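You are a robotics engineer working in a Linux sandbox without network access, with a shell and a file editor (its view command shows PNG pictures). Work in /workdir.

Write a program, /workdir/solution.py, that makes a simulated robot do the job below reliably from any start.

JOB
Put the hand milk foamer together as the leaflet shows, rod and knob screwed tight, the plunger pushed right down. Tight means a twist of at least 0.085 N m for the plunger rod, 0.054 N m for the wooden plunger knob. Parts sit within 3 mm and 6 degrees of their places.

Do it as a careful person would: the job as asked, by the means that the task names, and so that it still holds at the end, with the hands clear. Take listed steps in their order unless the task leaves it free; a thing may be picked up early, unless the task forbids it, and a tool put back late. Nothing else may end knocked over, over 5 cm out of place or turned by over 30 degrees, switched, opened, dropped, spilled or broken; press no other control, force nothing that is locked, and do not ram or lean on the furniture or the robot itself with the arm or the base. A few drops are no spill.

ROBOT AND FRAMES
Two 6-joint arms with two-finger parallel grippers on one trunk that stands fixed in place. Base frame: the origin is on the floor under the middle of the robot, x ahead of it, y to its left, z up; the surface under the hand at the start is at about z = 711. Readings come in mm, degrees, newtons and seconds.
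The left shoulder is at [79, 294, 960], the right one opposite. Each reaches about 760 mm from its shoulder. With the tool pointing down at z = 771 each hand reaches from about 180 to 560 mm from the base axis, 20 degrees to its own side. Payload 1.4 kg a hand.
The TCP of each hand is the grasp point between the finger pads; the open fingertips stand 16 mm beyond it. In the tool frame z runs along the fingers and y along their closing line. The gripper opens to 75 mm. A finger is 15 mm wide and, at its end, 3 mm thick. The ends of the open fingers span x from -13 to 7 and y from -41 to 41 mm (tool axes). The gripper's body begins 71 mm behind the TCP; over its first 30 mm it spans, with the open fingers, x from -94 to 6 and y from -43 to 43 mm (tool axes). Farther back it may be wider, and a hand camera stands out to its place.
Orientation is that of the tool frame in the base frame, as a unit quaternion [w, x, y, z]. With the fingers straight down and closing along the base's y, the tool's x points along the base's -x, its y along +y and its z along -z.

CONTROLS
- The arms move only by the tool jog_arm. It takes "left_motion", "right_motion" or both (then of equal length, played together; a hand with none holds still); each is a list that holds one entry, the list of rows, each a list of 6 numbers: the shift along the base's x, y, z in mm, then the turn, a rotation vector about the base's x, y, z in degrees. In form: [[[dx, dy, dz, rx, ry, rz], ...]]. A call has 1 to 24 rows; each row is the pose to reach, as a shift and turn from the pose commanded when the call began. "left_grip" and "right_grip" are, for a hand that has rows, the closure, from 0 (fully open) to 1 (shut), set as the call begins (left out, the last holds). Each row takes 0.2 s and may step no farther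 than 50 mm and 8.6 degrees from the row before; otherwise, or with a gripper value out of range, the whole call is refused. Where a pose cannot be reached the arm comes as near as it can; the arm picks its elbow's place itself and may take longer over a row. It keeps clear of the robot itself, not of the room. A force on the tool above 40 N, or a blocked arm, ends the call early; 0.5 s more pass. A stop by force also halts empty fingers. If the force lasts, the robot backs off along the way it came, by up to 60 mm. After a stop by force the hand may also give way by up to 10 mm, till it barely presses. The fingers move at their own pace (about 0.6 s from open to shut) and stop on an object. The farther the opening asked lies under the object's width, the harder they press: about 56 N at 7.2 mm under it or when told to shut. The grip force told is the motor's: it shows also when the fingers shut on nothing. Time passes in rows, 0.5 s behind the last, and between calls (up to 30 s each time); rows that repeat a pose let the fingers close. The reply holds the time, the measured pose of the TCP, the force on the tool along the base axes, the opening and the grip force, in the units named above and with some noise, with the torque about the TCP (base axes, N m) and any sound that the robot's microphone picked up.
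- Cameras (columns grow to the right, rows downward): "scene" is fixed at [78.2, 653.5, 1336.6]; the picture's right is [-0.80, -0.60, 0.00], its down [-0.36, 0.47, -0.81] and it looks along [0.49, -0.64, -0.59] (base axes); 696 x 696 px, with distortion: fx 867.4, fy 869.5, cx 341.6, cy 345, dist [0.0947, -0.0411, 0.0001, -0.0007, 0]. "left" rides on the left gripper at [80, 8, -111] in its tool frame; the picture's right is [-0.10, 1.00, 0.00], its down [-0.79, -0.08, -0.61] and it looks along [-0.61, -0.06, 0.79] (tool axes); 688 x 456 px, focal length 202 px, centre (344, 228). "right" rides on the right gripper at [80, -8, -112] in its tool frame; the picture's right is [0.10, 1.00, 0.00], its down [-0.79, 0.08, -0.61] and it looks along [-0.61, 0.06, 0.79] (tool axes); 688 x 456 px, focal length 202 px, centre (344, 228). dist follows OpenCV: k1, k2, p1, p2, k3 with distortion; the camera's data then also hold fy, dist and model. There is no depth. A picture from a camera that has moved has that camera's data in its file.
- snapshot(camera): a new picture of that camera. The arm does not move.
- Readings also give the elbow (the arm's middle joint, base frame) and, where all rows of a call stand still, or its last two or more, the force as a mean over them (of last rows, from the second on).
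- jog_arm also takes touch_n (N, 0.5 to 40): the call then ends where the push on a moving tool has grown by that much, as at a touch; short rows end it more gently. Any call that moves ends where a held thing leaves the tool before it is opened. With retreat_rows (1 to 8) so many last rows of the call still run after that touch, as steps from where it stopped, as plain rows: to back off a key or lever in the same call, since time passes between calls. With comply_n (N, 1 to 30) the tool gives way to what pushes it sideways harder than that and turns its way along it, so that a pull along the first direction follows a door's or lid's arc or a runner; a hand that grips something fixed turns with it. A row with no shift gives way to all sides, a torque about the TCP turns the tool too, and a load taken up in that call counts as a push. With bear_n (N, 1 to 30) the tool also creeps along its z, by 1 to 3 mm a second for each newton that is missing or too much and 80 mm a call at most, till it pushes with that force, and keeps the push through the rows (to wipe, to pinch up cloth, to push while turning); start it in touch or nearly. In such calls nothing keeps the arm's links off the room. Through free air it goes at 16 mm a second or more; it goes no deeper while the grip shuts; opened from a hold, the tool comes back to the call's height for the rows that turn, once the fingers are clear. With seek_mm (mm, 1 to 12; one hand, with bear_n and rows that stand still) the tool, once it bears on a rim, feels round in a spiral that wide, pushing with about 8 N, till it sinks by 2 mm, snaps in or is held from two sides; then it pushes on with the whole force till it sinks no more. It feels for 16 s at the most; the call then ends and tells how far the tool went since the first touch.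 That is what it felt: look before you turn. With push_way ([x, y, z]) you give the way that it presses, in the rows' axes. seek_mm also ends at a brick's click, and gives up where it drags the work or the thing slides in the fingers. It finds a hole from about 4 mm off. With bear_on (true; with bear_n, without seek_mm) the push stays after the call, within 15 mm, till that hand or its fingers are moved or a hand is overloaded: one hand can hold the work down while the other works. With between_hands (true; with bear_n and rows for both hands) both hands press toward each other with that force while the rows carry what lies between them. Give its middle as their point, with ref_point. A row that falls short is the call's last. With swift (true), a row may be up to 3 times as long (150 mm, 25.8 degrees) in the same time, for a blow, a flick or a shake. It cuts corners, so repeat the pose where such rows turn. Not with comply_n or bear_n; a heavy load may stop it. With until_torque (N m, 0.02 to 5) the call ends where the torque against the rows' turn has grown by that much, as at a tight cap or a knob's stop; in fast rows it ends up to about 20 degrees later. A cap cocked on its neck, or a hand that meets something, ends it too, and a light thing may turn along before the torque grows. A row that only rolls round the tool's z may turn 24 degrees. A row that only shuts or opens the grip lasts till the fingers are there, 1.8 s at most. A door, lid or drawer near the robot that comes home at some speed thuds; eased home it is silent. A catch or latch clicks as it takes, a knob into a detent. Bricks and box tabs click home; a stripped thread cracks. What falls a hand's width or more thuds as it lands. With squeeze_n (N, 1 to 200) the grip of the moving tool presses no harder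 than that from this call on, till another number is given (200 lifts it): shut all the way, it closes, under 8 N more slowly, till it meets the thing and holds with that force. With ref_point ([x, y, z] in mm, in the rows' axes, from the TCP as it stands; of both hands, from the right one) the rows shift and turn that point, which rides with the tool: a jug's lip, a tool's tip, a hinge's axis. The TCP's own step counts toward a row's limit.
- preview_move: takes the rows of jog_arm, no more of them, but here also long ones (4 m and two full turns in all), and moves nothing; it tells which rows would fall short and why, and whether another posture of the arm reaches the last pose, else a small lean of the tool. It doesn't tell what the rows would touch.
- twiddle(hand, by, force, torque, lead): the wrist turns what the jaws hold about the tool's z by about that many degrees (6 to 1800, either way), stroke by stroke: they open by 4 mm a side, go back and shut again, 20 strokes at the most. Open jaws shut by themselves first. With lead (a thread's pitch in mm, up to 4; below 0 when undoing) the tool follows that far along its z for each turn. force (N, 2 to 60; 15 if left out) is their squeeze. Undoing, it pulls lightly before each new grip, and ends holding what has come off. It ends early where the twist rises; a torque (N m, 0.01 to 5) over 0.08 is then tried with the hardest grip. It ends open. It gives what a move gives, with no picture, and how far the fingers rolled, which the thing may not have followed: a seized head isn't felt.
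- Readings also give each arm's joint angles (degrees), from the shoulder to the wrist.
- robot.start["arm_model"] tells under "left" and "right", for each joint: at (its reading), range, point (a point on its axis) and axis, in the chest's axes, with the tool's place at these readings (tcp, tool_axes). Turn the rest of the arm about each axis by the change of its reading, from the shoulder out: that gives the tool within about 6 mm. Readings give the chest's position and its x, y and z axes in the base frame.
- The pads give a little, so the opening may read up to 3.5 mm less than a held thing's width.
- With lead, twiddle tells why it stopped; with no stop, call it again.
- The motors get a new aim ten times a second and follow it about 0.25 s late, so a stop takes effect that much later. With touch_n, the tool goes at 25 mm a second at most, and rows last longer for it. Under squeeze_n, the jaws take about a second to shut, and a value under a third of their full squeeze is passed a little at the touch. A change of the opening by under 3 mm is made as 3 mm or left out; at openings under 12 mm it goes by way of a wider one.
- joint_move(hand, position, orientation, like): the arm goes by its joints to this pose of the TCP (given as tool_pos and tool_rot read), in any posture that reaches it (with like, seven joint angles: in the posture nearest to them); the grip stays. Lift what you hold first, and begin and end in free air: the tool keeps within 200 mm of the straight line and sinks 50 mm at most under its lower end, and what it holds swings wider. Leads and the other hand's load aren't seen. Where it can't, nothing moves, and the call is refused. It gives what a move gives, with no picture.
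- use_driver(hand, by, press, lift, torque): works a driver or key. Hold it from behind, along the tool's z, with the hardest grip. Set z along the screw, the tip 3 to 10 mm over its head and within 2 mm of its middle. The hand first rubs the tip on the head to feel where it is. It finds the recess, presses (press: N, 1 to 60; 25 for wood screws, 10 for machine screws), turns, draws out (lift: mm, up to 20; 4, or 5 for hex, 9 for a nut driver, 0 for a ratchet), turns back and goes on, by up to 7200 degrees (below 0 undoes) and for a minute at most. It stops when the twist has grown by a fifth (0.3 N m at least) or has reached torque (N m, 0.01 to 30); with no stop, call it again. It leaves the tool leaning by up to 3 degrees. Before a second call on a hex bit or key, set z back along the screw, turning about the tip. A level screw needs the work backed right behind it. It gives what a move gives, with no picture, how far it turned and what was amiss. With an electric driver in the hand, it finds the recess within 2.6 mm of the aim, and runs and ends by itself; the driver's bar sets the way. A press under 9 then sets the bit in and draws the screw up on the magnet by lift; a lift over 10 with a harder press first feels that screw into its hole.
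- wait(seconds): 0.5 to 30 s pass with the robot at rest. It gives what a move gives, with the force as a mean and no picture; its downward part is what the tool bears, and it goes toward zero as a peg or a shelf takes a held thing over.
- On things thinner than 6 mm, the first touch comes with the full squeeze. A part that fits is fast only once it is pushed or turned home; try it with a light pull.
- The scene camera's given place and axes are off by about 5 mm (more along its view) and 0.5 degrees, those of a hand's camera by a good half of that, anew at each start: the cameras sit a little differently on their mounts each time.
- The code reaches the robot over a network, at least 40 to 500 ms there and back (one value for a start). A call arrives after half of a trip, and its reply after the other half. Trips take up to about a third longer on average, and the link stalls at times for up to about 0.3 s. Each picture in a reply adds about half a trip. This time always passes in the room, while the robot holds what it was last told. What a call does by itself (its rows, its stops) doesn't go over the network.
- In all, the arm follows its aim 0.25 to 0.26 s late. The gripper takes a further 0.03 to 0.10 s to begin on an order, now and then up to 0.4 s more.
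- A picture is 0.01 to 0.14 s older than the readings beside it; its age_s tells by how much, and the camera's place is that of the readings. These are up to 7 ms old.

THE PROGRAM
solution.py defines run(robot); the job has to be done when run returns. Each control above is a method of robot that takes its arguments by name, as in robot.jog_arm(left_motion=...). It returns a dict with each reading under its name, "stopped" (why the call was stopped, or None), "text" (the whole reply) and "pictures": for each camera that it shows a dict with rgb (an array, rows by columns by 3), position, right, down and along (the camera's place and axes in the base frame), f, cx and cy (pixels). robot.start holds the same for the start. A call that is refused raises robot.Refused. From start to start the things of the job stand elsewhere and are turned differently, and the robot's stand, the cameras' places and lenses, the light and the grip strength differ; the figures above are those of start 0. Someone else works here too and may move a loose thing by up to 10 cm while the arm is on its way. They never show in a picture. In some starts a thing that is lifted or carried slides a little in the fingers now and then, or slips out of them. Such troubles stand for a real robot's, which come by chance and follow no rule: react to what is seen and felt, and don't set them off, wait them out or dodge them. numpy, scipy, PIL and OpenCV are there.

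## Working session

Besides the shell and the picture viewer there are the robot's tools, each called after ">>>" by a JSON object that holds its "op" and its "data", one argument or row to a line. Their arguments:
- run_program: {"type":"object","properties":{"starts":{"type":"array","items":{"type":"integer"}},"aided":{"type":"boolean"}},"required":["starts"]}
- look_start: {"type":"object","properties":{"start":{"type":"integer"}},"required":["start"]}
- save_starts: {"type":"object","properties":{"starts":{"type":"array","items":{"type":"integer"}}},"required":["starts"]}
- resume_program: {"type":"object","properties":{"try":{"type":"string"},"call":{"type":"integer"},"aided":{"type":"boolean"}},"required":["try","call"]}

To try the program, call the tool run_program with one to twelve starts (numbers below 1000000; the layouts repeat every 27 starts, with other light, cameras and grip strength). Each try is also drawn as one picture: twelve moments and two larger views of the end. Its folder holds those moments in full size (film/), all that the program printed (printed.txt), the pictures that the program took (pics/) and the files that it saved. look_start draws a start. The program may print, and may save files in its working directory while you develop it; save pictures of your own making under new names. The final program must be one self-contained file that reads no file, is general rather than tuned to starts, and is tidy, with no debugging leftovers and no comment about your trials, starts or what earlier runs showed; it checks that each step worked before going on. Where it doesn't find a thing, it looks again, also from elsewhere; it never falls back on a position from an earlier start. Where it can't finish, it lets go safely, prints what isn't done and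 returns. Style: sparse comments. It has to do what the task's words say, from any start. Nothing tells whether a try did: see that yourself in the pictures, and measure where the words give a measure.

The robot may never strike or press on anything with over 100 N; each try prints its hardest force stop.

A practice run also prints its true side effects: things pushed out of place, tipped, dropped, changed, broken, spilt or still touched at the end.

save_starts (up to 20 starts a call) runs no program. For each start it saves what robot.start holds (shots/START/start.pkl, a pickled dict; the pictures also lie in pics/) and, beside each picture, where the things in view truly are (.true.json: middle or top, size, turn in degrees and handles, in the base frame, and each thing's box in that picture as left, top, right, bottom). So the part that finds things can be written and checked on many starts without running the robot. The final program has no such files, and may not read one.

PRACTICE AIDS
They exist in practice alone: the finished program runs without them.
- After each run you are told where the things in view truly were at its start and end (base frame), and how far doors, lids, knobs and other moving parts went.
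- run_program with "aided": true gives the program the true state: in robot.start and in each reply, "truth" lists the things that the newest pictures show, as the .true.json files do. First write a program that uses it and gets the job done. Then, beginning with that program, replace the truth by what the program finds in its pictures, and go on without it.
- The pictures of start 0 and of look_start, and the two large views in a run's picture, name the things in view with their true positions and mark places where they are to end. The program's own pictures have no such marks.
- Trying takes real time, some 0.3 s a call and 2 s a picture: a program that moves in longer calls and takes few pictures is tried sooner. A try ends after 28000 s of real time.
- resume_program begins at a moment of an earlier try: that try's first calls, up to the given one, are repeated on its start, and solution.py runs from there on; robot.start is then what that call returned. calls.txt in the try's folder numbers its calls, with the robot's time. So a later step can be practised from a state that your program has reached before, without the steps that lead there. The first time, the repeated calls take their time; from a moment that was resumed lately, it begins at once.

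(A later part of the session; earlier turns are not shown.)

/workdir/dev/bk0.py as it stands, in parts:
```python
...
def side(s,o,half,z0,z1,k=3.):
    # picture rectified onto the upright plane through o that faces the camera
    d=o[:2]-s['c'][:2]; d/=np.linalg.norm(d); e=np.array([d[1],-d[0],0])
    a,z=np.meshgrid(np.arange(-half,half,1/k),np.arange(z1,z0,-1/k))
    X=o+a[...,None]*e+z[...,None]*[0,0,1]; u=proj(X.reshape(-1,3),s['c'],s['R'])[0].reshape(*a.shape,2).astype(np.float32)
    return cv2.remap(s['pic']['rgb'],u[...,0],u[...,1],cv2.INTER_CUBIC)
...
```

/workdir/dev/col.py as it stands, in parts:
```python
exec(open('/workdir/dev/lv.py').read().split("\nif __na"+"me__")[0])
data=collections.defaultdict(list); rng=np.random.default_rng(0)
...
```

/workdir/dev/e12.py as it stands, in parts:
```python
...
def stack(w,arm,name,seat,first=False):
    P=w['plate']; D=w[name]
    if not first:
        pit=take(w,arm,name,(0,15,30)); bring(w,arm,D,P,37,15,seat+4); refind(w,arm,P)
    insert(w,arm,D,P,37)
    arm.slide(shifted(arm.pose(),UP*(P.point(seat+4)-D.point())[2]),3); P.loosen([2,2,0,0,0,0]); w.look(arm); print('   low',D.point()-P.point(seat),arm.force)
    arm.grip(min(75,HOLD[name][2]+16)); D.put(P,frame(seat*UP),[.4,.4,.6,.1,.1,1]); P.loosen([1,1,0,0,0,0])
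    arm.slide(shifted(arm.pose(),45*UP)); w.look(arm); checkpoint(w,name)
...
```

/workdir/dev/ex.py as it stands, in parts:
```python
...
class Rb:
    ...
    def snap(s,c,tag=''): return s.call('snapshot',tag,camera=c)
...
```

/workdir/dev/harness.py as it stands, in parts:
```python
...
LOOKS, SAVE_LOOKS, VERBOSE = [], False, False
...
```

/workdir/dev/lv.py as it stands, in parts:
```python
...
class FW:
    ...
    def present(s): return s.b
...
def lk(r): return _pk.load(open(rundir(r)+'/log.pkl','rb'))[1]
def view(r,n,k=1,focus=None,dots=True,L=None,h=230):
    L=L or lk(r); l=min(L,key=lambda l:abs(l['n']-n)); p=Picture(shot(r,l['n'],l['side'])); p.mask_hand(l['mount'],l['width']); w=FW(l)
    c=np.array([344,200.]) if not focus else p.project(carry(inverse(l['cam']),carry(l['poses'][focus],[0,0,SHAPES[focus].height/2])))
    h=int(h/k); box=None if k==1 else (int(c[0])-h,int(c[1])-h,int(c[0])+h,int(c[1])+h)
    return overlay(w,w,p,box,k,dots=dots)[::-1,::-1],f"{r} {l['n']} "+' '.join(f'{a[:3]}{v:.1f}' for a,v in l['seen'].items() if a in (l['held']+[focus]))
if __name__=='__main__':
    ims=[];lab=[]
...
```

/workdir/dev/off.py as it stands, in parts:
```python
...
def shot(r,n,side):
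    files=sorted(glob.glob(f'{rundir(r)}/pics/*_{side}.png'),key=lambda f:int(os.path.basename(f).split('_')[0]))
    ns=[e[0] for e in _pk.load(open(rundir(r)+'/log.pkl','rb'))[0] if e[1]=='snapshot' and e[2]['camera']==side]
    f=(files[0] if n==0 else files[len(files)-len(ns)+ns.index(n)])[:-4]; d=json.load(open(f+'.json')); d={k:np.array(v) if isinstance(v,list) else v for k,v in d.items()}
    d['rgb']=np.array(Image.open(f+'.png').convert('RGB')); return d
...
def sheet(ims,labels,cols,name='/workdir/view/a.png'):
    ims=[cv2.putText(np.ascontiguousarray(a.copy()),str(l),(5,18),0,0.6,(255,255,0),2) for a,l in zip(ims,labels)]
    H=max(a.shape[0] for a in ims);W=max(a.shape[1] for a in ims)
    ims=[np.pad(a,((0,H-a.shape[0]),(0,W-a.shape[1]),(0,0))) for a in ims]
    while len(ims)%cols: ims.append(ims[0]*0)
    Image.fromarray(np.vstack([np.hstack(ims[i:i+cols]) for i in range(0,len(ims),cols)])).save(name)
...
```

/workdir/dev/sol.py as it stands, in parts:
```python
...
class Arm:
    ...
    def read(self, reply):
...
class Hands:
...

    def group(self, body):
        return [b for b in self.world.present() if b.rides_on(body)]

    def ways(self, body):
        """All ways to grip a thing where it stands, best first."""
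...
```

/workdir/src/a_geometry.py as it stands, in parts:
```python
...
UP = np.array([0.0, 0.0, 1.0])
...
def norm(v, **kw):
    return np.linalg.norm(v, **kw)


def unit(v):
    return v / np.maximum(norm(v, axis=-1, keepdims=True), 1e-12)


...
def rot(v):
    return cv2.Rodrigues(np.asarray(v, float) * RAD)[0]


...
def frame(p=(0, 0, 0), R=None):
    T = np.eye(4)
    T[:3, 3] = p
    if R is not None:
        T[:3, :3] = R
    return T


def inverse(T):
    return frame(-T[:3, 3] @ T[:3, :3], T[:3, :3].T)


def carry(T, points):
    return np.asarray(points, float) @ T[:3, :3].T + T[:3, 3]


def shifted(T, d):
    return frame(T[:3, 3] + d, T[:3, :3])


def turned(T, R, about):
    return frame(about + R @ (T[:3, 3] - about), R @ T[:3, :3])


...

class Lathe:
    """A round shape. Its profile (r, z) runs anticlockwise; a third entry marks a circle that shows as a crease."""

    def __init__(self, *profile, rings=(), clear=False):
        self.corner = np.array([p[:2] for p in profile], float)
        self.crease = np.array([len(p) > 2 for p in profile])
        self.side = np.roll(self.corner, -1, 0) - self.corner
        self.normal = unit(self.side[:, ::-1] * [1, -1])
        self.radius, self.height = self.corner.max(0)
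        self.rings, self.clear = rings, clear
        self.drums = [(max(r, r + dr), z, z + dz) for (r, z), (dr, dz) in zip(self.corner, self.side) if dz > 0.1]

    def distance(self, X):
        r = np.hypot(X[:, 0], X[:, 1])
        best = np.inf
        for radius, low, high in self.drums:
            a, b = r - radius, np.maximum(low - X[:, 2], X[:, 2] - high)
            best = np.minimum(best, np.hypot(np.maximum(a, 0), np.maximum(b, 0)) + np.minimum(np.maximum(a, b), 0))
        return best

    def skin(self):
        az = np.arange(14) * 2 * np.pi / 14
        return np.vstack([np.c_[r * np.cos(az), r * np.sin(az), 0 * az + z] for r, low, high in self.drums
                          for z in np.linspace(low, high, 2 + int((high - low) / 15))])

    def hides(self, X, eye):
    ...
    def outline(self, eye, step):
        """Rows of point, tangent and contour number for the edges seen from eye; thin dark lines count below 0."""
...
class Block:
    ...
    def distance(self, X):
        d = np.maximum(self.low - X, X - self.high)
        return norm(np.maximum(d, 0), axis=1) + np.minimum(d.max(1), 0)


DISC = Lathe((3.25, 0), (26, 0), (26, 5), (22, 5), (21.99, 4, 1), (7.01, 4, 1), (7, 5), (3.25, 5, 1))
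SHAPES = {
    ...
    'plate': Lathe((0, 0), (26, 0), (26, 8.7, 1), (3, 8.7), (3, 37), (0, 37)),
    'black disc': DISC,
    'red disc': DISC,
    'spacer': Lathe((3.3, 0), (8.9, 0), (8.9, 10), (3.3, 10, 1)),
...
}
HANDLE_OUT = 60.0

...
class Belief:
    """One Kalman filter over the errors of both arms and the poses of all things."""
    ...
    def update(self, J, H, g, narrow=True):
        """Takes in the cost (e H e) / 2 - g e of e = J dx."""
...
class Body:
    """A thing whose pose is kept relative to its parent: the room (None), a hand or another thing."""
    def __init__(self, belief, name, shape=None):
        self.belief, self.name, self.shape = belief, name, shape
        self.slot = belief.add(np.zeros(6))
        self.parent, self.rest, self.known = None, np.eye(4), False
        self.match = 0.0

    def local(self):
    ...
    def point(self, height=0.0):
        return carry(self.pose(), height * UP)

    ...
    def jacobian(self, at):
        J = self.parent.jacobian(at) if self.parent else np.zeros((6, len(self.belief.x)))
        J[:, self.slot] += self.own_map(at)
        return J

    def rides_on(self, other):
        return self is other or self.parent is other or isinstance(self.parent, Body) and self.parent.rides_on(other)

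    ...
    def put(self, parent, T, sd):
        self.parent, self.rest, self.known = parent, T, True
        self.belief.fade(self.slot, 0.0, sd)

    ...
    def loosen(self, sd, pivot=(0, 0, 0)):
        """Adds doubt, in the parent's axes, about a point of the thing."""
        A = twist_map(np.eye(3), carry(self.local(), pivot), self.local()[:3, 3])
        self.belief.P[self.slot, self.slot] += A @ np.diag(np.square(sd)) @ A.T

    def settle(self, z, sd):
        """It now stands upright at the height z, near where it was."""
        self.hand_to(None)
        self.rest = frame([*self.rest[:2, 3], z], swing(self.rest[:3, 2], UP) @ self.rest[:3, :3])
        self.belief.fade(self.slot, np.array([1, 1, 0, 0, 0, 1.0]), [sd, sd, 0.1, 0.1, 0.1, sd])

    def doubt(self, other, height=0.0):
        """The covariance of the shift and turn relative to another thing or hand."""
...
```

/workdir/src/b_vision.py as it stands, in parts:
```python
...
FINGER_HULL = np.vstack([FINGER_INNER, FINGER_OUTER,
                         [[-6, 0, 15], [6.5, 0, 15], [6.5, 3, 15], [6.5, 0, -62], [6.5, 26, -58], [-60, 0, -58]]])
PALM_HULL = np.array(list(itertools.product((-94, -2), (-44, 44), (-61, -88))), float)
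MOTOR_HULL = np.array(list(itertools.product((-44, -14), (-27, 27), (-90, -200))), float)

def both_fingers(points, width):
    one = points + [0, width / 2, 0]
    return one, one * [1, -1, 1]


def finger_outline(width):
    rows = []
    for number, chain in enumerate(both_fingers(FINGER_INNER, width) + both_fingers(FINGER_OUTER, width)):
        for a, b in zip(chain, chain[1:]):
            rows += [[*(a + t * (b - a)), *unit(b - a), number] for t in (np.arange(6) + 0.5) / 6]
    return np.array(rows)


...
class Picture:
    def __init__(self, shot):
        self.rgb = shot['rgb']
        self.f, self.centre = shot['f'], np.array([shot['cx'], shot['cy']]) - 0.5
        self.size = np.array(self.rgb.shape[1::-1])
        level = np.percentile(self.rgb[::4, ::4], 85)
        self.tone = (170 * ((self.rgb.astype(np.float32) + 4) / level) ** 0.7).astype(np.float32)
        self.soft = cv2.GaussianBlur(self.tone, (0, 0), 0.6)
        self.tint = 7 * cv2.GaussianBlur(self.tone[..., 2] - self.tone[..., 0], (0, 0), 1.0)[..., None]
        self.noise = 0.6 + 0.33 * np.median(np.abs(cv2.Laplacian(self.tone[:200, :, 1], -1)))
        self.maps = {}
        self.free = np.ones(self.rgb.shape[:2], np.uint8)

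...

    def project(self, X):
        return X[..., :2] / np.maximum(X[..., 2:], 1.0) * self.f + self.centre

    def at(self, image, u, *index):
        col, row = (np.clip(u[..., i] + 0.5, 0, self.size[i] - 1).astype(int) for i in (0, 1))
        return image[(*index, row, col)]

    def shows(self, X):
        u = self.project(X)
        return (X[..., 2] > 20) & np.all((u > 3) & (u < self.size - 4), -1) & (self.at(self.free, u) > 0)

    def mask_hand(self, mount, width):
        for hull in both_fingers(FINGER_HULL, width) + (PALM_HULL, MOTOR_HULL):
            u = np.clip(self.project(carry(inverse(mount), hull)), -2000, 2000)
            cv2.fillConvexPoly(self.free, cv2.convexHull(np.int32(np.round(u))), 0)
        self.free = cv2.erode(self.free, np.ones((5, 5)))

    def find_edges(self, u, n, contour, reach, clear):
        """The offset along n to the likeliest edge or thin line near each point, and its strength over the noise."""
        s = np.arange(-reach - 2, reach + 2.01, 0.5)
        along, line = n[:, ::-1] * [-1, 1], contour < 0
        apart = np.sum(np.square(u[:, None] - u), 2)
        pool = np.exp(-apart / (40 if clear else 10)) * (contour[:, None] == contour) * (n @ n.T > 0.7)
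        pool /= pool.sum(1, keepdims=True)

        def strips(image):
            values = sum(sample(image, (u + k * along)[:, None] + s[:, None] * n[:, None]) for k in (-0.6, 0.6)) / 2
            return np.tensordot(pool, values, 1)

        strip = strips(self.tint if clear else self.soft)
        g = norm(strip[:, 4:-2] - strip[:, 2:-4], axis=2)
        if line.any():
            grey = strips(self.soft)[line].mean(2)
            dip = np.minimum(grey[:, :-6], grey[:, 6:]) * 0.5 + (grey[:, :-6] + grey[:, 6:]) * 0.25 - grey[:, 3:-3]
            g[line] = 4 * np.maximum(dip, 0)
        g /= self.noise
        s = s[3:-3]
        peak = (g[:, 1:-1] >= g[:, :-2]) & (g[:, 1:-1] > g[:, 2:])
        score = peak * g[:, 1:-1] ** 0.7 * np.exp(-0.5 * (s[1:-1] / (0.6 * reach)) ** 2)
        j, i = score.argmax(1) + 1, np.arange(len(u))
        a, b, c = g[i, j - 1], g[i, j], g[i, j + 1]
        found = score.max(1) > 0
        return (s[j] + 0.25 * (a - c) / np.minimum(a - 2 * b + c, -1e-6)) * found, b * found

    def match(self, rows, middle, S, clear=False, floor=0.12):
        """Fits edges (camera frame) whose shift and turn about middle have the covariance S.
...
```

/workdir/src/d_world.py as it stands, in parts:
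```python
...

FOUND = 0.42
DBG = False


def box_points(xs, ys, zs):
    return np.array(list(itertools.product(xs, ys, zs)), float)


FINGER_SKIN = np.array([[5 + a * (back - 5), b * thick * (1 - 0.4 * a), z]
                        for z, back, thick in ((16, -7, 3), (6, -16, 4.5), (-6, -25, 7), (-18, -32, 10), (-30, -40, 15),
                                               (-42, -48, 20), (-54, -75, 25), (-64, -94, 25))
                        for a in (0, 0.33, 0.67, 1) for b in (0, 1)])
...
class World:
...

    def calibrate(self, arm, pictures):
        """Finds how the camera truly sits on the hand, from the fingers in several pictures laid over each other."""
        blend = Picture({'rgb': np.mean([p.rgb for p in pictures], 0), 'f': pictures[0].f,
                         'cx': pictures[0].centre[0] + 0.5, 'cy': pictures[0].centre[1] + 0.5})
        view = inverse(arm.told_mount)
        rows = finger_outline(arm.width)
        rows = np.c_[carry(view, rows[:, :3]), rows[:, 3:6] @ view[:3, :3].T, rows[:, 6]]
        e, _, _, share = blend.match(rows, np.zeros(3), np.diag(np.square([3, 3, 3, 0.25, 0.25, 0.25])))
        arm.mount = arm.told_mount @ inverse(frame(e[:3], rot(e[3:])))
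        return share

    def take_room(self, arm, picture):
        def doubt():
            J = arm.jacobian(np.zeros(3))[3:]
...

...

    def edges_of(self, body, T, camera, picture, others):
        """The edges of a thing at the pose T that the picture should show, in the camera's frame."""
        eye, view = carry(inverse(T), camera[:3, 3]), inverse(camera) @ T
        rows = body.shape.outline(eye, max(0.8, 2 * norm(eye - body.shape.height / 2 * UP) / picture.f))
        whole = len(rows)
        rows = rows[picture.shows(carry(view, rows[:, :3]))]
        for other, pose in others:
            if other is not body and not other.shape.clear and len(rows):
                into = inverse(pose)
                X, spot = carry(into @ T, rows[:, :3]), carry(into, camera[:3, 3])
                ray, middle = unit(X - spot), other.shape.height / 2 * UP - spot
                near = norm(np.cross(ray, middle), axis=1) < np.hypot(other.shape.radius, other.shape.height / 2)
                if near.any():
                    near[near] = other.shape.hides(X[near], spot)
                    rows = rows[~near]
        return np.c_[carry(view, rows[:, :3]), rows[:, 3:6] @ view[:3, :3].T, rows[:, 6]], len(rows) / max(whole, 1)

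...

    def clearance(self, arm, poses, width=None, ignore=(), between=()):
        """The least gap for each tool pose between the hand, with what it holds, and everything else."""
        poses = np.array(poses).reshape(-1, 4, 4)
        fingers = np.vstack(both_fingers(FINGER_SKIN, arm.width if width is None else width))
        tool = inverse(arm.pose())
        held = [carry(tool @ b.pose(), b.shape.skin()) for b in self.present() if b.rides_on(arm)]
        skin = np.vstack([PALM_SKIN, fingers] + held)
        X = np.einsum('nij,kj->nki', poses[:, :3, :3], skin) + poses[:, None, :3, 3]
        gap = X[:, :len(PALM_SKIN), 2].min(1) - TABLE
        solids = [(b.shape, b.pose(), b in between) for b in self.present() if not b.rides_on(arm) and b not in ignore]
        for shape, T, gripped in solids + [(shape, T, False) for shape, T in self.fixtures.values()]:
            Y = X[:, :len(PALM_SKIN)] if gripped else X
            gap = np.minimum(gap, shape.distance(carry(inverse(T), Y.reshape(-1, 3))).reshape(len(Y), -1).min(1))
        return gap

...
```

View /workdir/view/a.png

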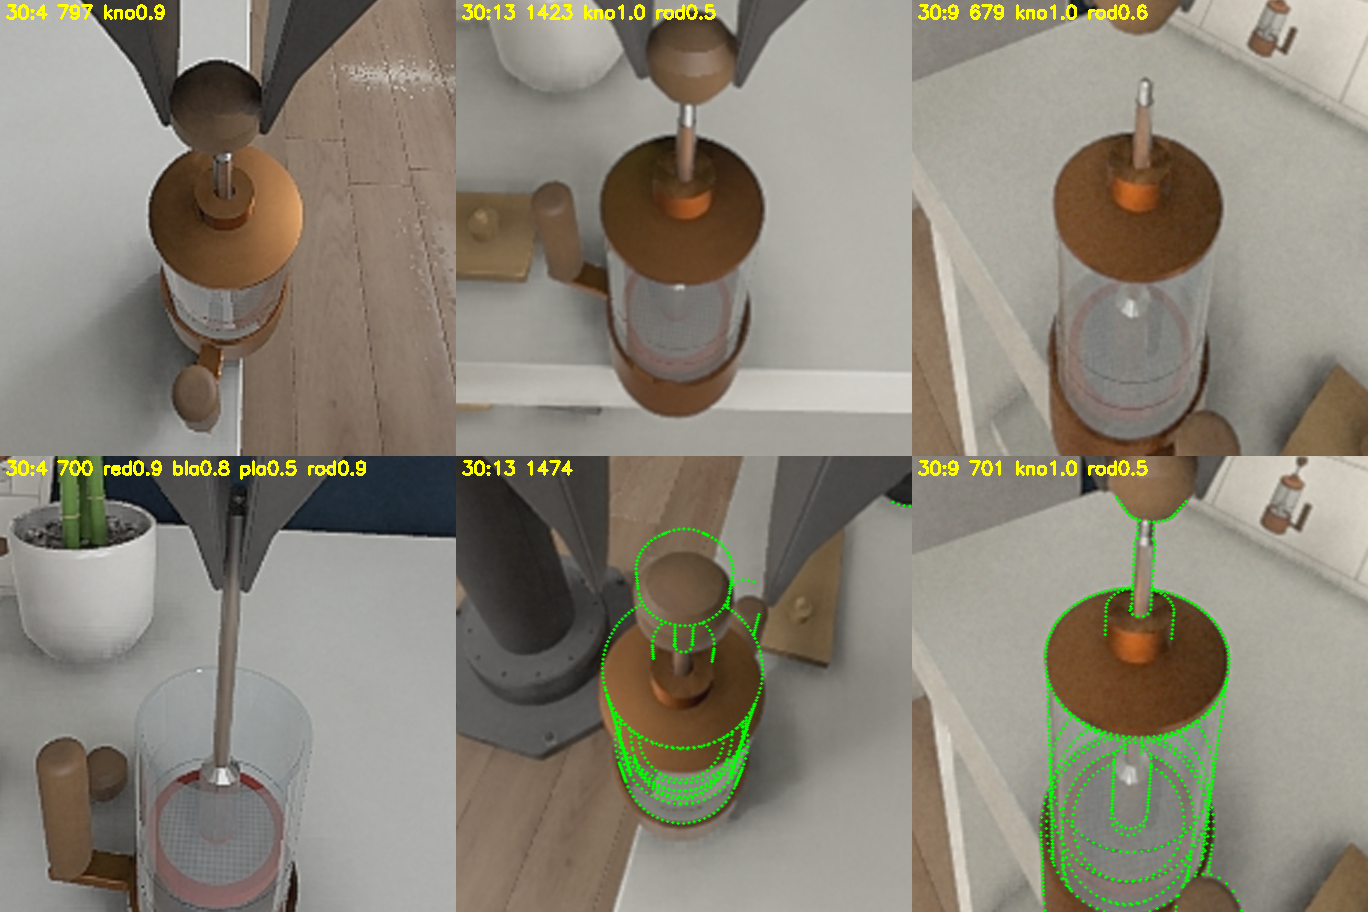

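```bash
cd /workdir; cp -r src src_ctx4; python3 - <<'E'
import re
p='src/a_geometry.py'; s=open(p).read()
s=s.replace('''class Lathe:
    """A round shape. Its profile (r, z) runs anticlockwise; a third entry marks a circle that shows as a crease."""

    def __init__(self, *profile, rings=(), clear=False):
''','''# Ranges of the logarithms of red over green, blue over green and green, with the picture's white as 1.
PAINTS = {
    'copper': ((0.24, -3, -3.2), (2, -0.22, 0.2)),
    'wood': ((0.1, -0.55, -2.6), (0.45, -0.1, -0.3)),
    'red': ((0.33, -0.36, -2.3), (2, 0.15, -0.4)),
    'blue': ((-2, 0.15, -1.9), (-0.15, 1.2, 0.2)),
    'green': ((-1.2, -3, -2.6), (-0.1, -0.3, 0.2)),
    'black': ((-0.25, -0.25, -5), (0.25, 0.25, -1.05)),
    'grey': ((-0.1, -0.12, -1.6), (0.1, 0.1, -0.3)),
    'glass': ((-0.3, 0.01, -1.2), (-0.01, 0.3, 0.4)),
    'white': ((-0.1, -0.1, -0.6), (0.1, 0.1, 0.8)),
}


class Lathe:
    """A round shape. Its profile (r, z) runs anticlockwise; a third entry marks a circle that shows as a crease.
    paint names the sides of the profile that have a colour."""

    def __init__(self, *profile, rings=(), clear=False, **paint):
''')
s=s.replace('''        self.drums = [(max(r, r + dr), z, z + dz) for (r, z), (dr, dz) in zip(self.corner, self.side) if dz > 0.1]
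''','''        self.drums = [(max(r, r + dr), z, z + dz) for (r, z), (dr, dz) in zip(self.corner, self.side) if dz > 0.1]
        self.dots = np.array([dot for name, sides in paint.items() for i in sides
                              for dot in self.spread(i, list(PAINTS).index(name))]).reshape(-1, 7)

    def spread(self, i, number):
        """Rows of point, normal and the given number, all over one side."""
        count, (out, up) = 1 + int(norm(self.side[i]) / 14), self.normal[i]
        for r, z in self.corner[i] + np.outer((np.arange(count) + 0.5) / count, self.side[i]):
            for az in np.linspace(0, 2 * np.pi, int(np.clip(r, 8, 16)), endpoint=False):
                yield r * np.cos(az), r * np.sin(az), z, out * np.cos(az), out * np.sin(az), up, number

    def patches(self, eye):
        dots = self.dots[np.sum(self.dots[:, 3:6] * unit(eye - self.dots[:, :3]), 1) > 0.3]
        return dots[~self.hides(dots[:, :3], eye)]
''')
a=s.index("DISC = Lathe"); b=s.index("HANDLE_OUT")
s=s[:a]+'''DISC = (3.25, 0), (26, 0), (26, 5), (22, 5), (21.99, 4, 1), (7.01, 4, 1), (7, 5), (3.25, 5, 1)
SHAPES = {
    'holder': Lathe((0, 0), (33.75, 0), (33.75, 40), (31.7, 40, 1), (31.7, 5), (0, 5), copper=(1, 3)),
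    'handle': Lathe((0, 22), (8.3, 22), (8.3, 95), (0, 95), wood=(1,)),
    'lid': Lathe((3.3, 0), (26, 0), (26, 7.7), (30.3, 7.7), (30.3, 10.7), (11, 14.8), (11, 26), (3.3, 26, 1),
                 copper=(4, 5, 6)),
    'stand': Lathe((0, 0), (22.7, 0), (22.7, 22), (8, 22), (8, 6), (0, 6), black=(1, 2)),
    'rod': Lathe((0, 0), (7, 0), (7, 27.5), (3.1, 30.7), (3.1, 123.3), (2.45, 123.31), (2.45, 133), (0, 133)),
    'red disc': Lathe(*DISC, red=(1, 2), grey=(4,)),
    'black disc': Lathe(*DISC, black=(1, 2), grey=(4,)),
    'spacer': Lathe((3.3, 0), (8.9, 0), (8.9, 10), (3.3, 10, 1), blue=(1, 2)),
    'knob': Lathe((0, 0), (7.65, 0), (13.35, 9.1), (13.35, 17.8), (9.8, 22.7), (0, 25), wood=(2, 3, 4)),
    'plate': Lathe((0, 0), (26, 0), (26, 8.7, 1), (3, 8.7), (3, 37), (0, 37), grey=(1, 2)),
    'beaker': Lathe((0, 0), (30, 0), (30, 115, 1), (0, 115), rings=((30, 50.2), (30, 65.3)), clear=True, glass=(1,)),
}
'''+s[b:]
s=s.replace('''        self.match = 0.0
''','''        self.match, self.repeats = 0.0, 0
''')
s=s.replace('''        self.belief.P[self.slot, self.slot] += A @ np.diag(np.square(sd)) @ A.T
''','''        self.belief.P[self.slot, self.slot] += A @ np.diag(np.square(sd)) @ A.T
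        self.repeats = 0

    def move(self, M):
        """Corrects the pose by the motion M of the room."""
        T = M @ self.pose()
        self.rest = inverse(self.parent.pose()) @ T if self.parent else T
        self.belief.x[self.slot] = 0
''')
s=s.replace('''def shifted(T, d):''','''def carry_rows(T, rows):
    """Carries rows of point, direction and number."""
    return np.c_[carry(T, rows[:, :3]), rows[:, 3:6] @ T[:3, :3].T, rows[:, 6:]]


def box_points(xs, ys, zs):
    return np.stack(np.meshgrid(xs, ys, zs, indexing='ij'), -1).reshape(-1, 3).astype(float)


def shifted(T, d):''')
open(p,'w').write(s)

p='src/b_vision.py'; s=open(p).read()
s=s.replace("np.array(list(itertools.product((-94, -2), (-44, 44), (-61, -88))), float)","box_points((-94, -2), (-44, 44), (-61, -88))")
s=s.replace("np.array(list(itertools.product((-44, -14), (-27, 27), (-90, -200))), float)","box_points((-44, -14), (-27, 27), (-90, -200))")
s=s.replace('''        self.maps = {}
''','''        self.maps, self.camera = {}, None
''')
s=s.replace('''    def project(self, X):''','''    def paint(self, name):
        """How well each pixel has that colour."""
        if 'colour' not in self.maps:
            rgb = cv2.GaussianBlur(self.rgb.astype(np.float32), (0, 0), 0.6) + 3
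            pixels = rgb[::3, ::3].reshape(-1, 3)
            pale = pixels[np.argsort(pixels.min(1))[int(0.8 * len(pixels)):int(0.95 * len(pixels))]]
            self.maps['colour'] = np.log(rgb / np.median(pale, 0)) @ np.float32([[1, 0, 0], [-1, -1, 1], [0, 1, 0]])
        if name not in self.maps:
            colour, (low, high) = self.maps['colour'], np.float32(PAINTS[name])
            inside = np.minimum(colour - low, high - colour) / np.float32([0.06, 0.06, 0.4])
            self.maps[name] = np.clip(0.5 + inside, 0, 1).min(2)
        return self.maps[name]

    def project(self, X):''')
a=s.index("    def shows(self, X):"); b=s.index("    def find_edges")
s=s[:a]+'''    def shows(self, X):
        return (X[..., 2] > 20) & (self.at(self.free, self.project(X)) > 0)

    def without(self, hulls):
        """The mask of free pixels, less the convex hulls of some point sets."""
        free = self.free.copy()
        for hull in hulls:
            u = np.clip(self.project(hull), -2000, 2000)
            cv2.fillConvexPoly(free, cv2.convexHull(np.int32(np.round(u))), 0)
        return cv2.erode(free, np.ones((3, 3)), borderValue=0)

    def mask_hand(self, mount, width):
        hulls = both_fingers(FINGER_HULL, width) + (PALM_HULL, MOTOR_HULL)
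        self.free = cv2.erode(self.without(carry(inverse(mount), hull) for hull in hulls), np.ones((3, 3)))

    def rate(self, edges, dots, shifts, free):
        """How well edges (their number is 1 on glass) and coloured dots fit at each shift, and the share in view."""
        def gather(rows, image, *index):
            u = self.project(np.float32(rows[:, :3]) + np.float32(shifts)[:, None])
            shown = self.at(free, u)
            return np.sum(shown * self.at(image, u, *index), 1), shown.sum(1)

        along = self.project(edges[:, :3] + 0.01 * edges[:, 3:6]) - self.project(edges[:, :3])
        turn = np.round(np.arctan2(along[:, 0], -along[:, 1]) / np.pi * 8).astype(int) % 8
        total, count = np.zeros(len(shifts)), np.zeros(len(shifts))
        for clear in np.unique(edges[:, 6]):
            pick = edges[:, 6] == clear
            value, shown = gather(edges[pick], self.edges(bool(clear), 0.8), turn[pick])
            total, count = total + value, count + shown
        score, paints = np.maximum(total, 0) / np.maximum(count, 0.4 * len(edges) + 1), np.unique(dots[:, 6])
        for number in paints:
            name = list(PAINTS)[int(number)]
            value, shown = gather(dots[dots[:, 6] == number], self.paint(name))
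            floor = 0.5 if name == 'glass' else 0.0
            score *= (floor + (1 - floor) * (value + 1) / (shown + 2)) ** (1 / len(paints))
        return score, count / max(len(edges), 1)

'''+s[b:]
open(p,'w').write(s)

p='src/d_world.py'; s=open(p).read()
s=s.replace('''FOUND = 0.42
DBG = False


def box_points(xs, ys, zs):
    return np.array(list(itertools.product(xs, ys, zs)), float)


FINGER_SKIN''','''FOUND = 0.42
FINGER_SKIN''')
s=re.sub(r"            if DBG:.*\n","",s)
s=s.replace('''        rows = finger_outline(arm.width)
        rows = np.c_[carry(view, rows[:, :3]), rows[:, 3:6] @ view[:3, :3].T, rows[:, 6]]
        e, _, _, share = blend.match(rows, np.zeros(3), np.diag(np.square([3, 3, 3, 0.25, 0.25, 0.25])))
        arm.mount = arm.told_mount @ inverse(frame(e[:3], rot(e[3:])))
        return share
''','''        rows = carry_rows(inverse(arm.told_mount), finger_outline(arm.width))
        e = blend.match(rows, np.zeros(3), np.diag(np.square([3, 3, 3, 0.25, 0.25, 0.25])))[0]
        arm.mount = arm.told_mount @ inverse(frame(e[:3], rot(e[3:])))
''').replace('''        view = inverse(arm.told_mount)
''','')
a=s.index("    def edges_of"); b=s.index("    def clearance")
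s=s[:a]+'''    def snap(self, arm, picture=None):
        """Takes a picture, or one taken at the present posture, and works out the camera's pose for it."""
        picture = picture or arm.picture()
        self.take_room(arm, picture)
        picture.camera = arm.camera()
        return picture

    @staticmethod
    def unhidden(rows, eye, solids):
        for shape, T in solids:
            X, spot = carry(inverse(T), rows[:, :3]), carry(inverse(T), eye)
            ray, middle = unit(X - spot), shape.height / 2 * UP - spot
            near = norm(np.cross(ray, middle), axis=1) < np.hypot(shape.radius, shape.height / 2)
            if near.any():
                near[near] = shape.hides(X[near], spot)
                rows = rows[~near]
        return rows

    def edges_of(self, body, T, camera, picture, others):
        """The edges of a thing at the pose T that the picture should show, in the camera's frame."""
        eye = carry(inverse(T), camera[:3, 3])
        rows = carry_rows(T, body.shape.outline(eye, max(0.8, 2 * norm(eye - body.shape.height / 2 * UP) / picture.f)))
        solids = [(b.shape, pose) for b, pose in others if b is not body and not b.shape.clear]
        shown = self.unhidden(rows[picture.shows(carry(inverse(camera), rows[:, :3]))], camera[:3, 3], solids)
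        return carry_rows(inverse(camera), shown), len(shown) / max(len(rows), 1)

    def template(self, picture, solids):
        """The edges and coloured dots of shapes at their poses, in the camera's frame; none from behind glass."""
        eye, edges, dots = picture.camera[:3, 3], [], []
        for i, (shape, T) in enumerate(solids):
            spot, others = carry(inverse(T), eye), solids[:i] + solids[i + 1:]
            rows = shape.outline(spot, np.clip(3 * norm(spot) / picture.f, 2, shape.radius / 2 + 2))
            rows = rows[rows[:, 6] >= 0]
            rows[:, 6] = shape.clear
            edges.append(self.unhidden(carry_rows(T, rows), eye, others))
            dots.append(self.unhidden(carry_rows(T, shape.patches(spot)), eye, others))
        edges, dots = (carry_rows(inverse(picture.camera), np.vstack(rows)) for rows in (edges, dots))
        return edges[::1 + len(edges) // 200], dots

    def mask(self, picture, body):
        """The pixels in which a standing thing is not confused with others."""
        drums = [carry(inverse(picture.camera) @ b.pose(), drum) for b in self.present()
                 if not b.rides_on(body) and not b.shape.clear for drum in b.shape.skin()]
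        return picture.without(X for X in drums if X[:, 2].min() > 20)

    def rate(self, picture, body, move, shifts, free):
        """How well a thing, with all that is on it, would fit if it were moved and then shifted by each of shifts."""
        edges, dots = self.template(picture, [(b.shape, move @ b.pose()) for b in self.group(body)])
        return picture.rate(edges, dots, shifts @ picture.camera[:3, :3], free)

    def track(self, picture, body):
        """Looks for a thing round its believed pose, as it may slide in the fingers or be dragged on the table.
        Gives the score there, or None if it is out of view."""
        if body.parent:
            tool, span, free = body.parent.pose(), np.arange(-12, 12.1, 1.2), picture.free
            shifts, pivot = box_points(span, [0], span) @ tool[:3, :3].T, carry(tool, [0, 0, 10])
            angles = np.arange(-36, 37, 3.0)
            moves = [turned(np.eye(4), rot(angle * tool[:3, 1]), pivot) for angle in angles]
        else:
            span, free = np.arange(-16, 16.1), self.mask(picture, body)
            shifts, angles, moves = box_points(span, span, [0]), np.zeros(1), [np.eye(4)]
        score, shown = np.moveaxis([self.rate(picture, body, move, shifts, free) for move in moves], 1, 0)
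        far = np.hypot(norm(shifts, axis=1), angles[:, None] / 2)
        if shown.flat[far.argmin()] < 0.15:
            return None
        i, j = np.unravel_index(np.argmax(score * (1 - far / 150)), score.shape)
        if score[i, j] > max(SEEN, 1.15 * score[far < 1.8].max()):
            body.move(shifted(moves[i], shifts[j]))
            body.loosen([1.5, 1.5, 1.5, 1, 2, 1] if body.parent else [1, 1, 0, 0, 0, 0])
        return score[i, j]

    def measure(self, arm, picture, body, others):
        """Fits one thing in a picture. Gives the share of its edges that were found, or None if it is out of view."""
        camera, middle = arm.camera(), body.point(body.shape.height / 2)
        rows, visible = self.edges_of(body, body.pose(), camera, picture, others)
        if len(rows) < 14 or visible < 0.2:
            return None
        J = np.kron(np.eye(2), camera[:3, :3].T) @ (body.jacobian(middle) - arm.jacobian(middle))
        S = J @ self.belief.P @ J.T
        e, H, g, share = picture.match(rows, carry(inverse(camera), middle), S, body.shape.clear)
        if e @ (g - H @ e) > 30:
            share = min(share, 0.3)
        if share > FOUND:
            # A held thing looks the same in every picture, so further ones add little.
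            weight = 1 / (1 + body.root().repeats) ** 2 if body.rides_on(arm) else 1
            self.belief.update(J, weight * H, weight * g)
        return share

    def look(self, arm, *restless, picture=None):
        """Takes a picture into the filter, and notes for each thing how well it was where it is believed to be."""
        picture = self.snap(arm, picture)
        for body in restless:
            body.score = self.track(picture, body)
        others = [(b, b.pose()) for b in self.present()]
        near = [b for b, T in others if norm(T[:3, 3] - picture.camera[:3, 3]) < 480]
        near.sort(key=lambda b: (b.shape.clear, np.trace(b.doubt(arm)[:3, :3]) / b.shape.radius))
        for body, _ in others:
            body.match = None
        for body in near:
            body.match = self.measure(arm, picture, body, others)
        for body, _ in others:
            body.repeats += body.parent is arm and self.seen(body)
        picture.camera = arm.camera()
        return picture

    def seen(self, body):
        return any((b.match or 0) > FOUND for b in self.group(body))

'''+s[b:]
s=s.replace('''    def calibrate(self''','''    def group(self, body):
        return [b for b in self.present() if b.rides_on(body)]

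    def calibrate(self''')
s=s.replace("FOUND = 0.42\n","FOUND = 0.42\nSEEN = 0.12\n")
s=s.replace("held = [carry(tool @ b.pose(), b.shape.skin()) for b in self.present() if b.rides_on(arm)]","held = [carry(tool @ b.pose(), drum) for b in self.group(arm) for drum in b.shape.skin()]")
s=s.replace('''        solids = [(b.shape, b.pose(), b in between) for b''','''        wrist, along = poses[:, :3] @ [-44, 0, -166, 1], poses[:, :3, 2]
        out = unit((wrist - arm.shoulder) * [1, 1, 0])
        knuckle = wrist - 74 * unit(out * np.sum(out * along, 1, keepdims=True) + UP * along)
        for shape, T in self.fixtures.values():
            for joint in (wrist, knuckle, knuckle - 80 * out):
                gap = np.minimum(gap, shape.distance(carry(inverse(T), joint)) - 42)
        solids = [(b.shape, b.pose(), b in between) for b''')
open(p,'w').write(s)

p='src/a_geometry.py'; s=open(p).read()
s=s.replace('''        return np.vstack([np.c_[r * np.cos(az), r * np.sin(az), 0 * az + z] for r, low, high in self.drums
                          for z in np.linspace(low, high, 2 + int((high - low) / 15))])
''','''        return [np.array([[r * np.cos(a), r * np.sin(a), z] for a in az
                          for z in np.linspace(low, high, 2 + int((high - low) / 15))]) for r, low, high in self.drums]
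''').replace("self.match, self.repeats = 0.0, 0","self.match, self.score, self.repeats = None, None, 0")
open(p,'w').write(s)
E
cat > dev/rt.py <<'E'
"""score statistics of the tracker at believed/true poses from a run's LOOKS"""
exec(open('/workdir/dev/lv.py').read().split("\nif __na"+"me__")[0])
PAR={'handle':'holder','beaker':'holder','lid':'holder','knob':'holder','plate':'holder','rod':'plate','black disc':'plate','red disc':'plate','spacer':'plate'}
class Hd:
    def __init__(s,T): s.T=T
    def pose(s): return s.T
def world_of(l):
    w=World.__new__(World); w.belief=Belief(); w.things={n:Body(w.belief,n,s) for n,s in SHAPES.items()}; P=l['poses']; hand=Hd(l['cam']@inverse(l['mount']))
    for n,T in P.items():
        par=None
        if n in l['held']:
            root='holder' if 'holder' in l['held'] else 'plate' if 'plate' in l['held'] else l['held'][0]
            par=hand if n==root else w[root]; PT=hand.T if n==root else P[root]
        elif n in PAR and PAR[n] in P and PAR[n] not in l['held'] and (n=='handle' or norm((T-P[PAR[n]])[:2,3])<5): par=w[PAR[n]]; PT=P[PAR[n]]
        w[n].put(par,T if par is None else inverse(PT)@T,np.zeros(6))
    return w
def pic(r,l):
    p=Picture(shot(r,l['n'],l['side'])); p.mask_hand(l['mount'],l['width']); p.camera=l['cam']; return p
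if __name__=='__main__':
    rng=np.random.default_rng(0); D=collections.defaultdict(list)
    for s in (0,1,2,3,4,6,7,9,11,13,17,21):
        r=f'30:{s}'; L=lk(r)[6:]; L=[l for l in L if not l['held']][:14]+[L[i] for i in rng.choice(len(L),16)]
        for l in L:
            p=pic(r,l); w=world_of(l)
            for b in w.present():
                if b.root() is not b or norm(b.point()-l['cam'][:3,3])>300 or not any(l['seen'].get(x.name,0)>.3 for x in w.group(b)): continue
                T=b.pose(); t0=_tm.time(); sc=w.track(p,b); dt=_tm.time()-t0
                if sc is None: continue
                d=norm(b.point()-T[:3,3]); a=np.nan
                if not b.parent:
                    free=w.mask(p,b); g=box_points(np.arange(-30,31,2),np.arange(-30,31,2),[0]); a=0
                    for k in range(4):
                        o=np.array([np.cos(k*1.57),np.sin(k*1.57),0])*(2*b.shape.radius+35); a=max(a,w.rate(p,b,frame(o),g,free)[0].max())
                D[b.name,len(w.group(b))>1,bool(b.parent)].append((sc,d,a,dt,s,l['n']))
    for k in sorted(D):
        a=np.array(D[k]); print('%-10s grp%d held%d n%3d'%(*k,len(a)),'score',np.percentile(a[:,0],[0,5,50]),'else',np.percentile(a[:,2],[50,95,100]),'t %.2f'%a[:,3].mean(),'moved',[(int(x[4]),int(x[5]),int(x[1])) for x in a if x[1]>0.01][:6])
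E
python3 dev/rt.py
```

```text
beaker     grp0 held0 n108 score [0.1  0.27 0.34] else [0.15 0.26 0.59] t 0.05 moved [(1, 20, 13), (1, 22, 13), (1, 24, 14), (2, 20, 9), (2, 22, 9), (2, 22, 9)]
beaker     grp0 held1 n 10 score [0.21 0.25 0.33] else [nan nan nan] t 0.16 moved []
black disc grp0 held0 n 90 score [0.07 0.2  0.44] else [0.08 0.15 0.24] t 0.04 moved [(9, 78, 18)]
black disc grp0 held1 n103 score [0.2  0.41 0.52] else [nan nan nan] t 0.17 moved []
holder     grp1 held0 n161 score [0.05 0.2  0.45] else [0.06 0.15 0.19] t 0.10 moved [(9, 78, 3), (17, 43, 17), (17, 45, 17), (17, 47, 17), (17, 49, 17), (17, 51, 17)]
holder     grp1 held1 n  9 score [0.41 0.41 0.41] else [nan nan nan] t 0.23 moved []
knob       grp0 held0 n 26 score [0.02 0.04 0.55] else [0.13 0.32 0.39] t 0.02 moved [(6, 35, 2)]
knob       grp0 held1 n  6 score [0.43 0.44 0.53] else [nan nan nan] t 0.12 moved []
lid        grp0 held0 n160 score [0.   0.16 0.55] else [0.08 0.19 0.28] t 0.03 moved [(0, 249, 7), (0, 199, 6), (0, 230, 7), (1, 626, 7), (3, 254, 2)]
lid        grp0 held1 n  1 score [0.48 0.48 0.48] else [nan nan nan] t 0.17 moved []
plate      grp0 held0 n200 score [0.1  0.15 0.37] else [0.14 0.32 0.34] t 0.02 moved [(0, 173, 3), (0, 249, 3), (0, 209, 2), (0, 171, 3), (0, 199, 3), (0, 282, 2)]
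plate      grp1 held0 n 19 score [0.36 0.37 0.48] else [0.04 0.1  0.15] t 0.07 moved [(9, 287, 14), (9, 375, 14), (9, 240, 6)]
plate      grp1 held1 n  1 score [0.47 0.47 0.47] else [nan nan nan] t 0.43 moved []
red disc   grp0 held0 n 66 score [0.3  0.32 0.53] else [0.06 0.09 0.11] t 0.06 moved [(6, 21, 2), (6, 23, 2)]
red disc   grp0 held1 n 11 score [0.54 0.56 0.59] else [nan nan nan] t 0.18 moved []
rod        grp0 held0 n110 score [0.11 0.23 0.44] else [0.39 0.51 0.55] t 0.01 moved [(4, 18, 12), (4, 22, 17), (17, 22, 7), (17, 232, 5), (17, 397, 13), (17, 404, 11)]
rod        grp0 held1 n  5 score [0.54 0.55 0.58] else [nan nan nan] t 0.11 moved []
spacer     grp0 held0 n117 score [0.28 0.45 0.57] else [0.06 0.12 0.15] t 0.03 moved []
spacer     grp0 held1 n  2 score [0.27 0.29 0.39] else [nan nan nan] t 0.07 moved []
stand      grp0 held0 n104 score [0.02 0.44 0.61] else [0.08 0.14 0.2 ] t 0.04 moved []
```

```bash
cd /workdir; cat > dev/gl.py <<'E'
exec(open('/workdir/dev/rt.py').read().split("\nif __na"+"me__")[0])
ims=[];lab=[]
for s,n in ((1,20),(2,20),(1,64),(1,95),(13,66),(6,50),(17,9),(21,45)):
    r=f'30:{s}'; l=min(lk(r),key=lambda l:abs(l['n']-n)); p=pic(r,l); w=world_of(l)
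    c=p.project(carry(inverse(l['cam']),w['beaker'].point(57))).astype(int); c=np.clip(c,[85,110],[688-85,456-110]); sl=np.s_[c[1]-110:c[1]+110,c[0]-85:c[0]+85]
    g=p.paint('glass'); col=p.maps['colour']; t=cv2.GaussianBlur(col[...,1]-col[...,0],(0,0),1)
    a=np.clip(p.tone,0,255).astype(np.uint8)[sl]; b=np.dstack([np.clip(128+t*1500,0,255).astype(np.uint8)]*3)[sl]; c_=np.dstack([(g*255).astype(np.uint8)]*3)[sl]
    ims.append(np.hstack([x[::-1,::-1] for x in (a,b,c_)])); lab.append(f'{s}:{l["n"]}')
sheet([cv2.resize(i,None,fx=1.3,fy=1.3) for i in ims],lab,2)
E
python3 dev/gl.py
```

```text
(no output)
```

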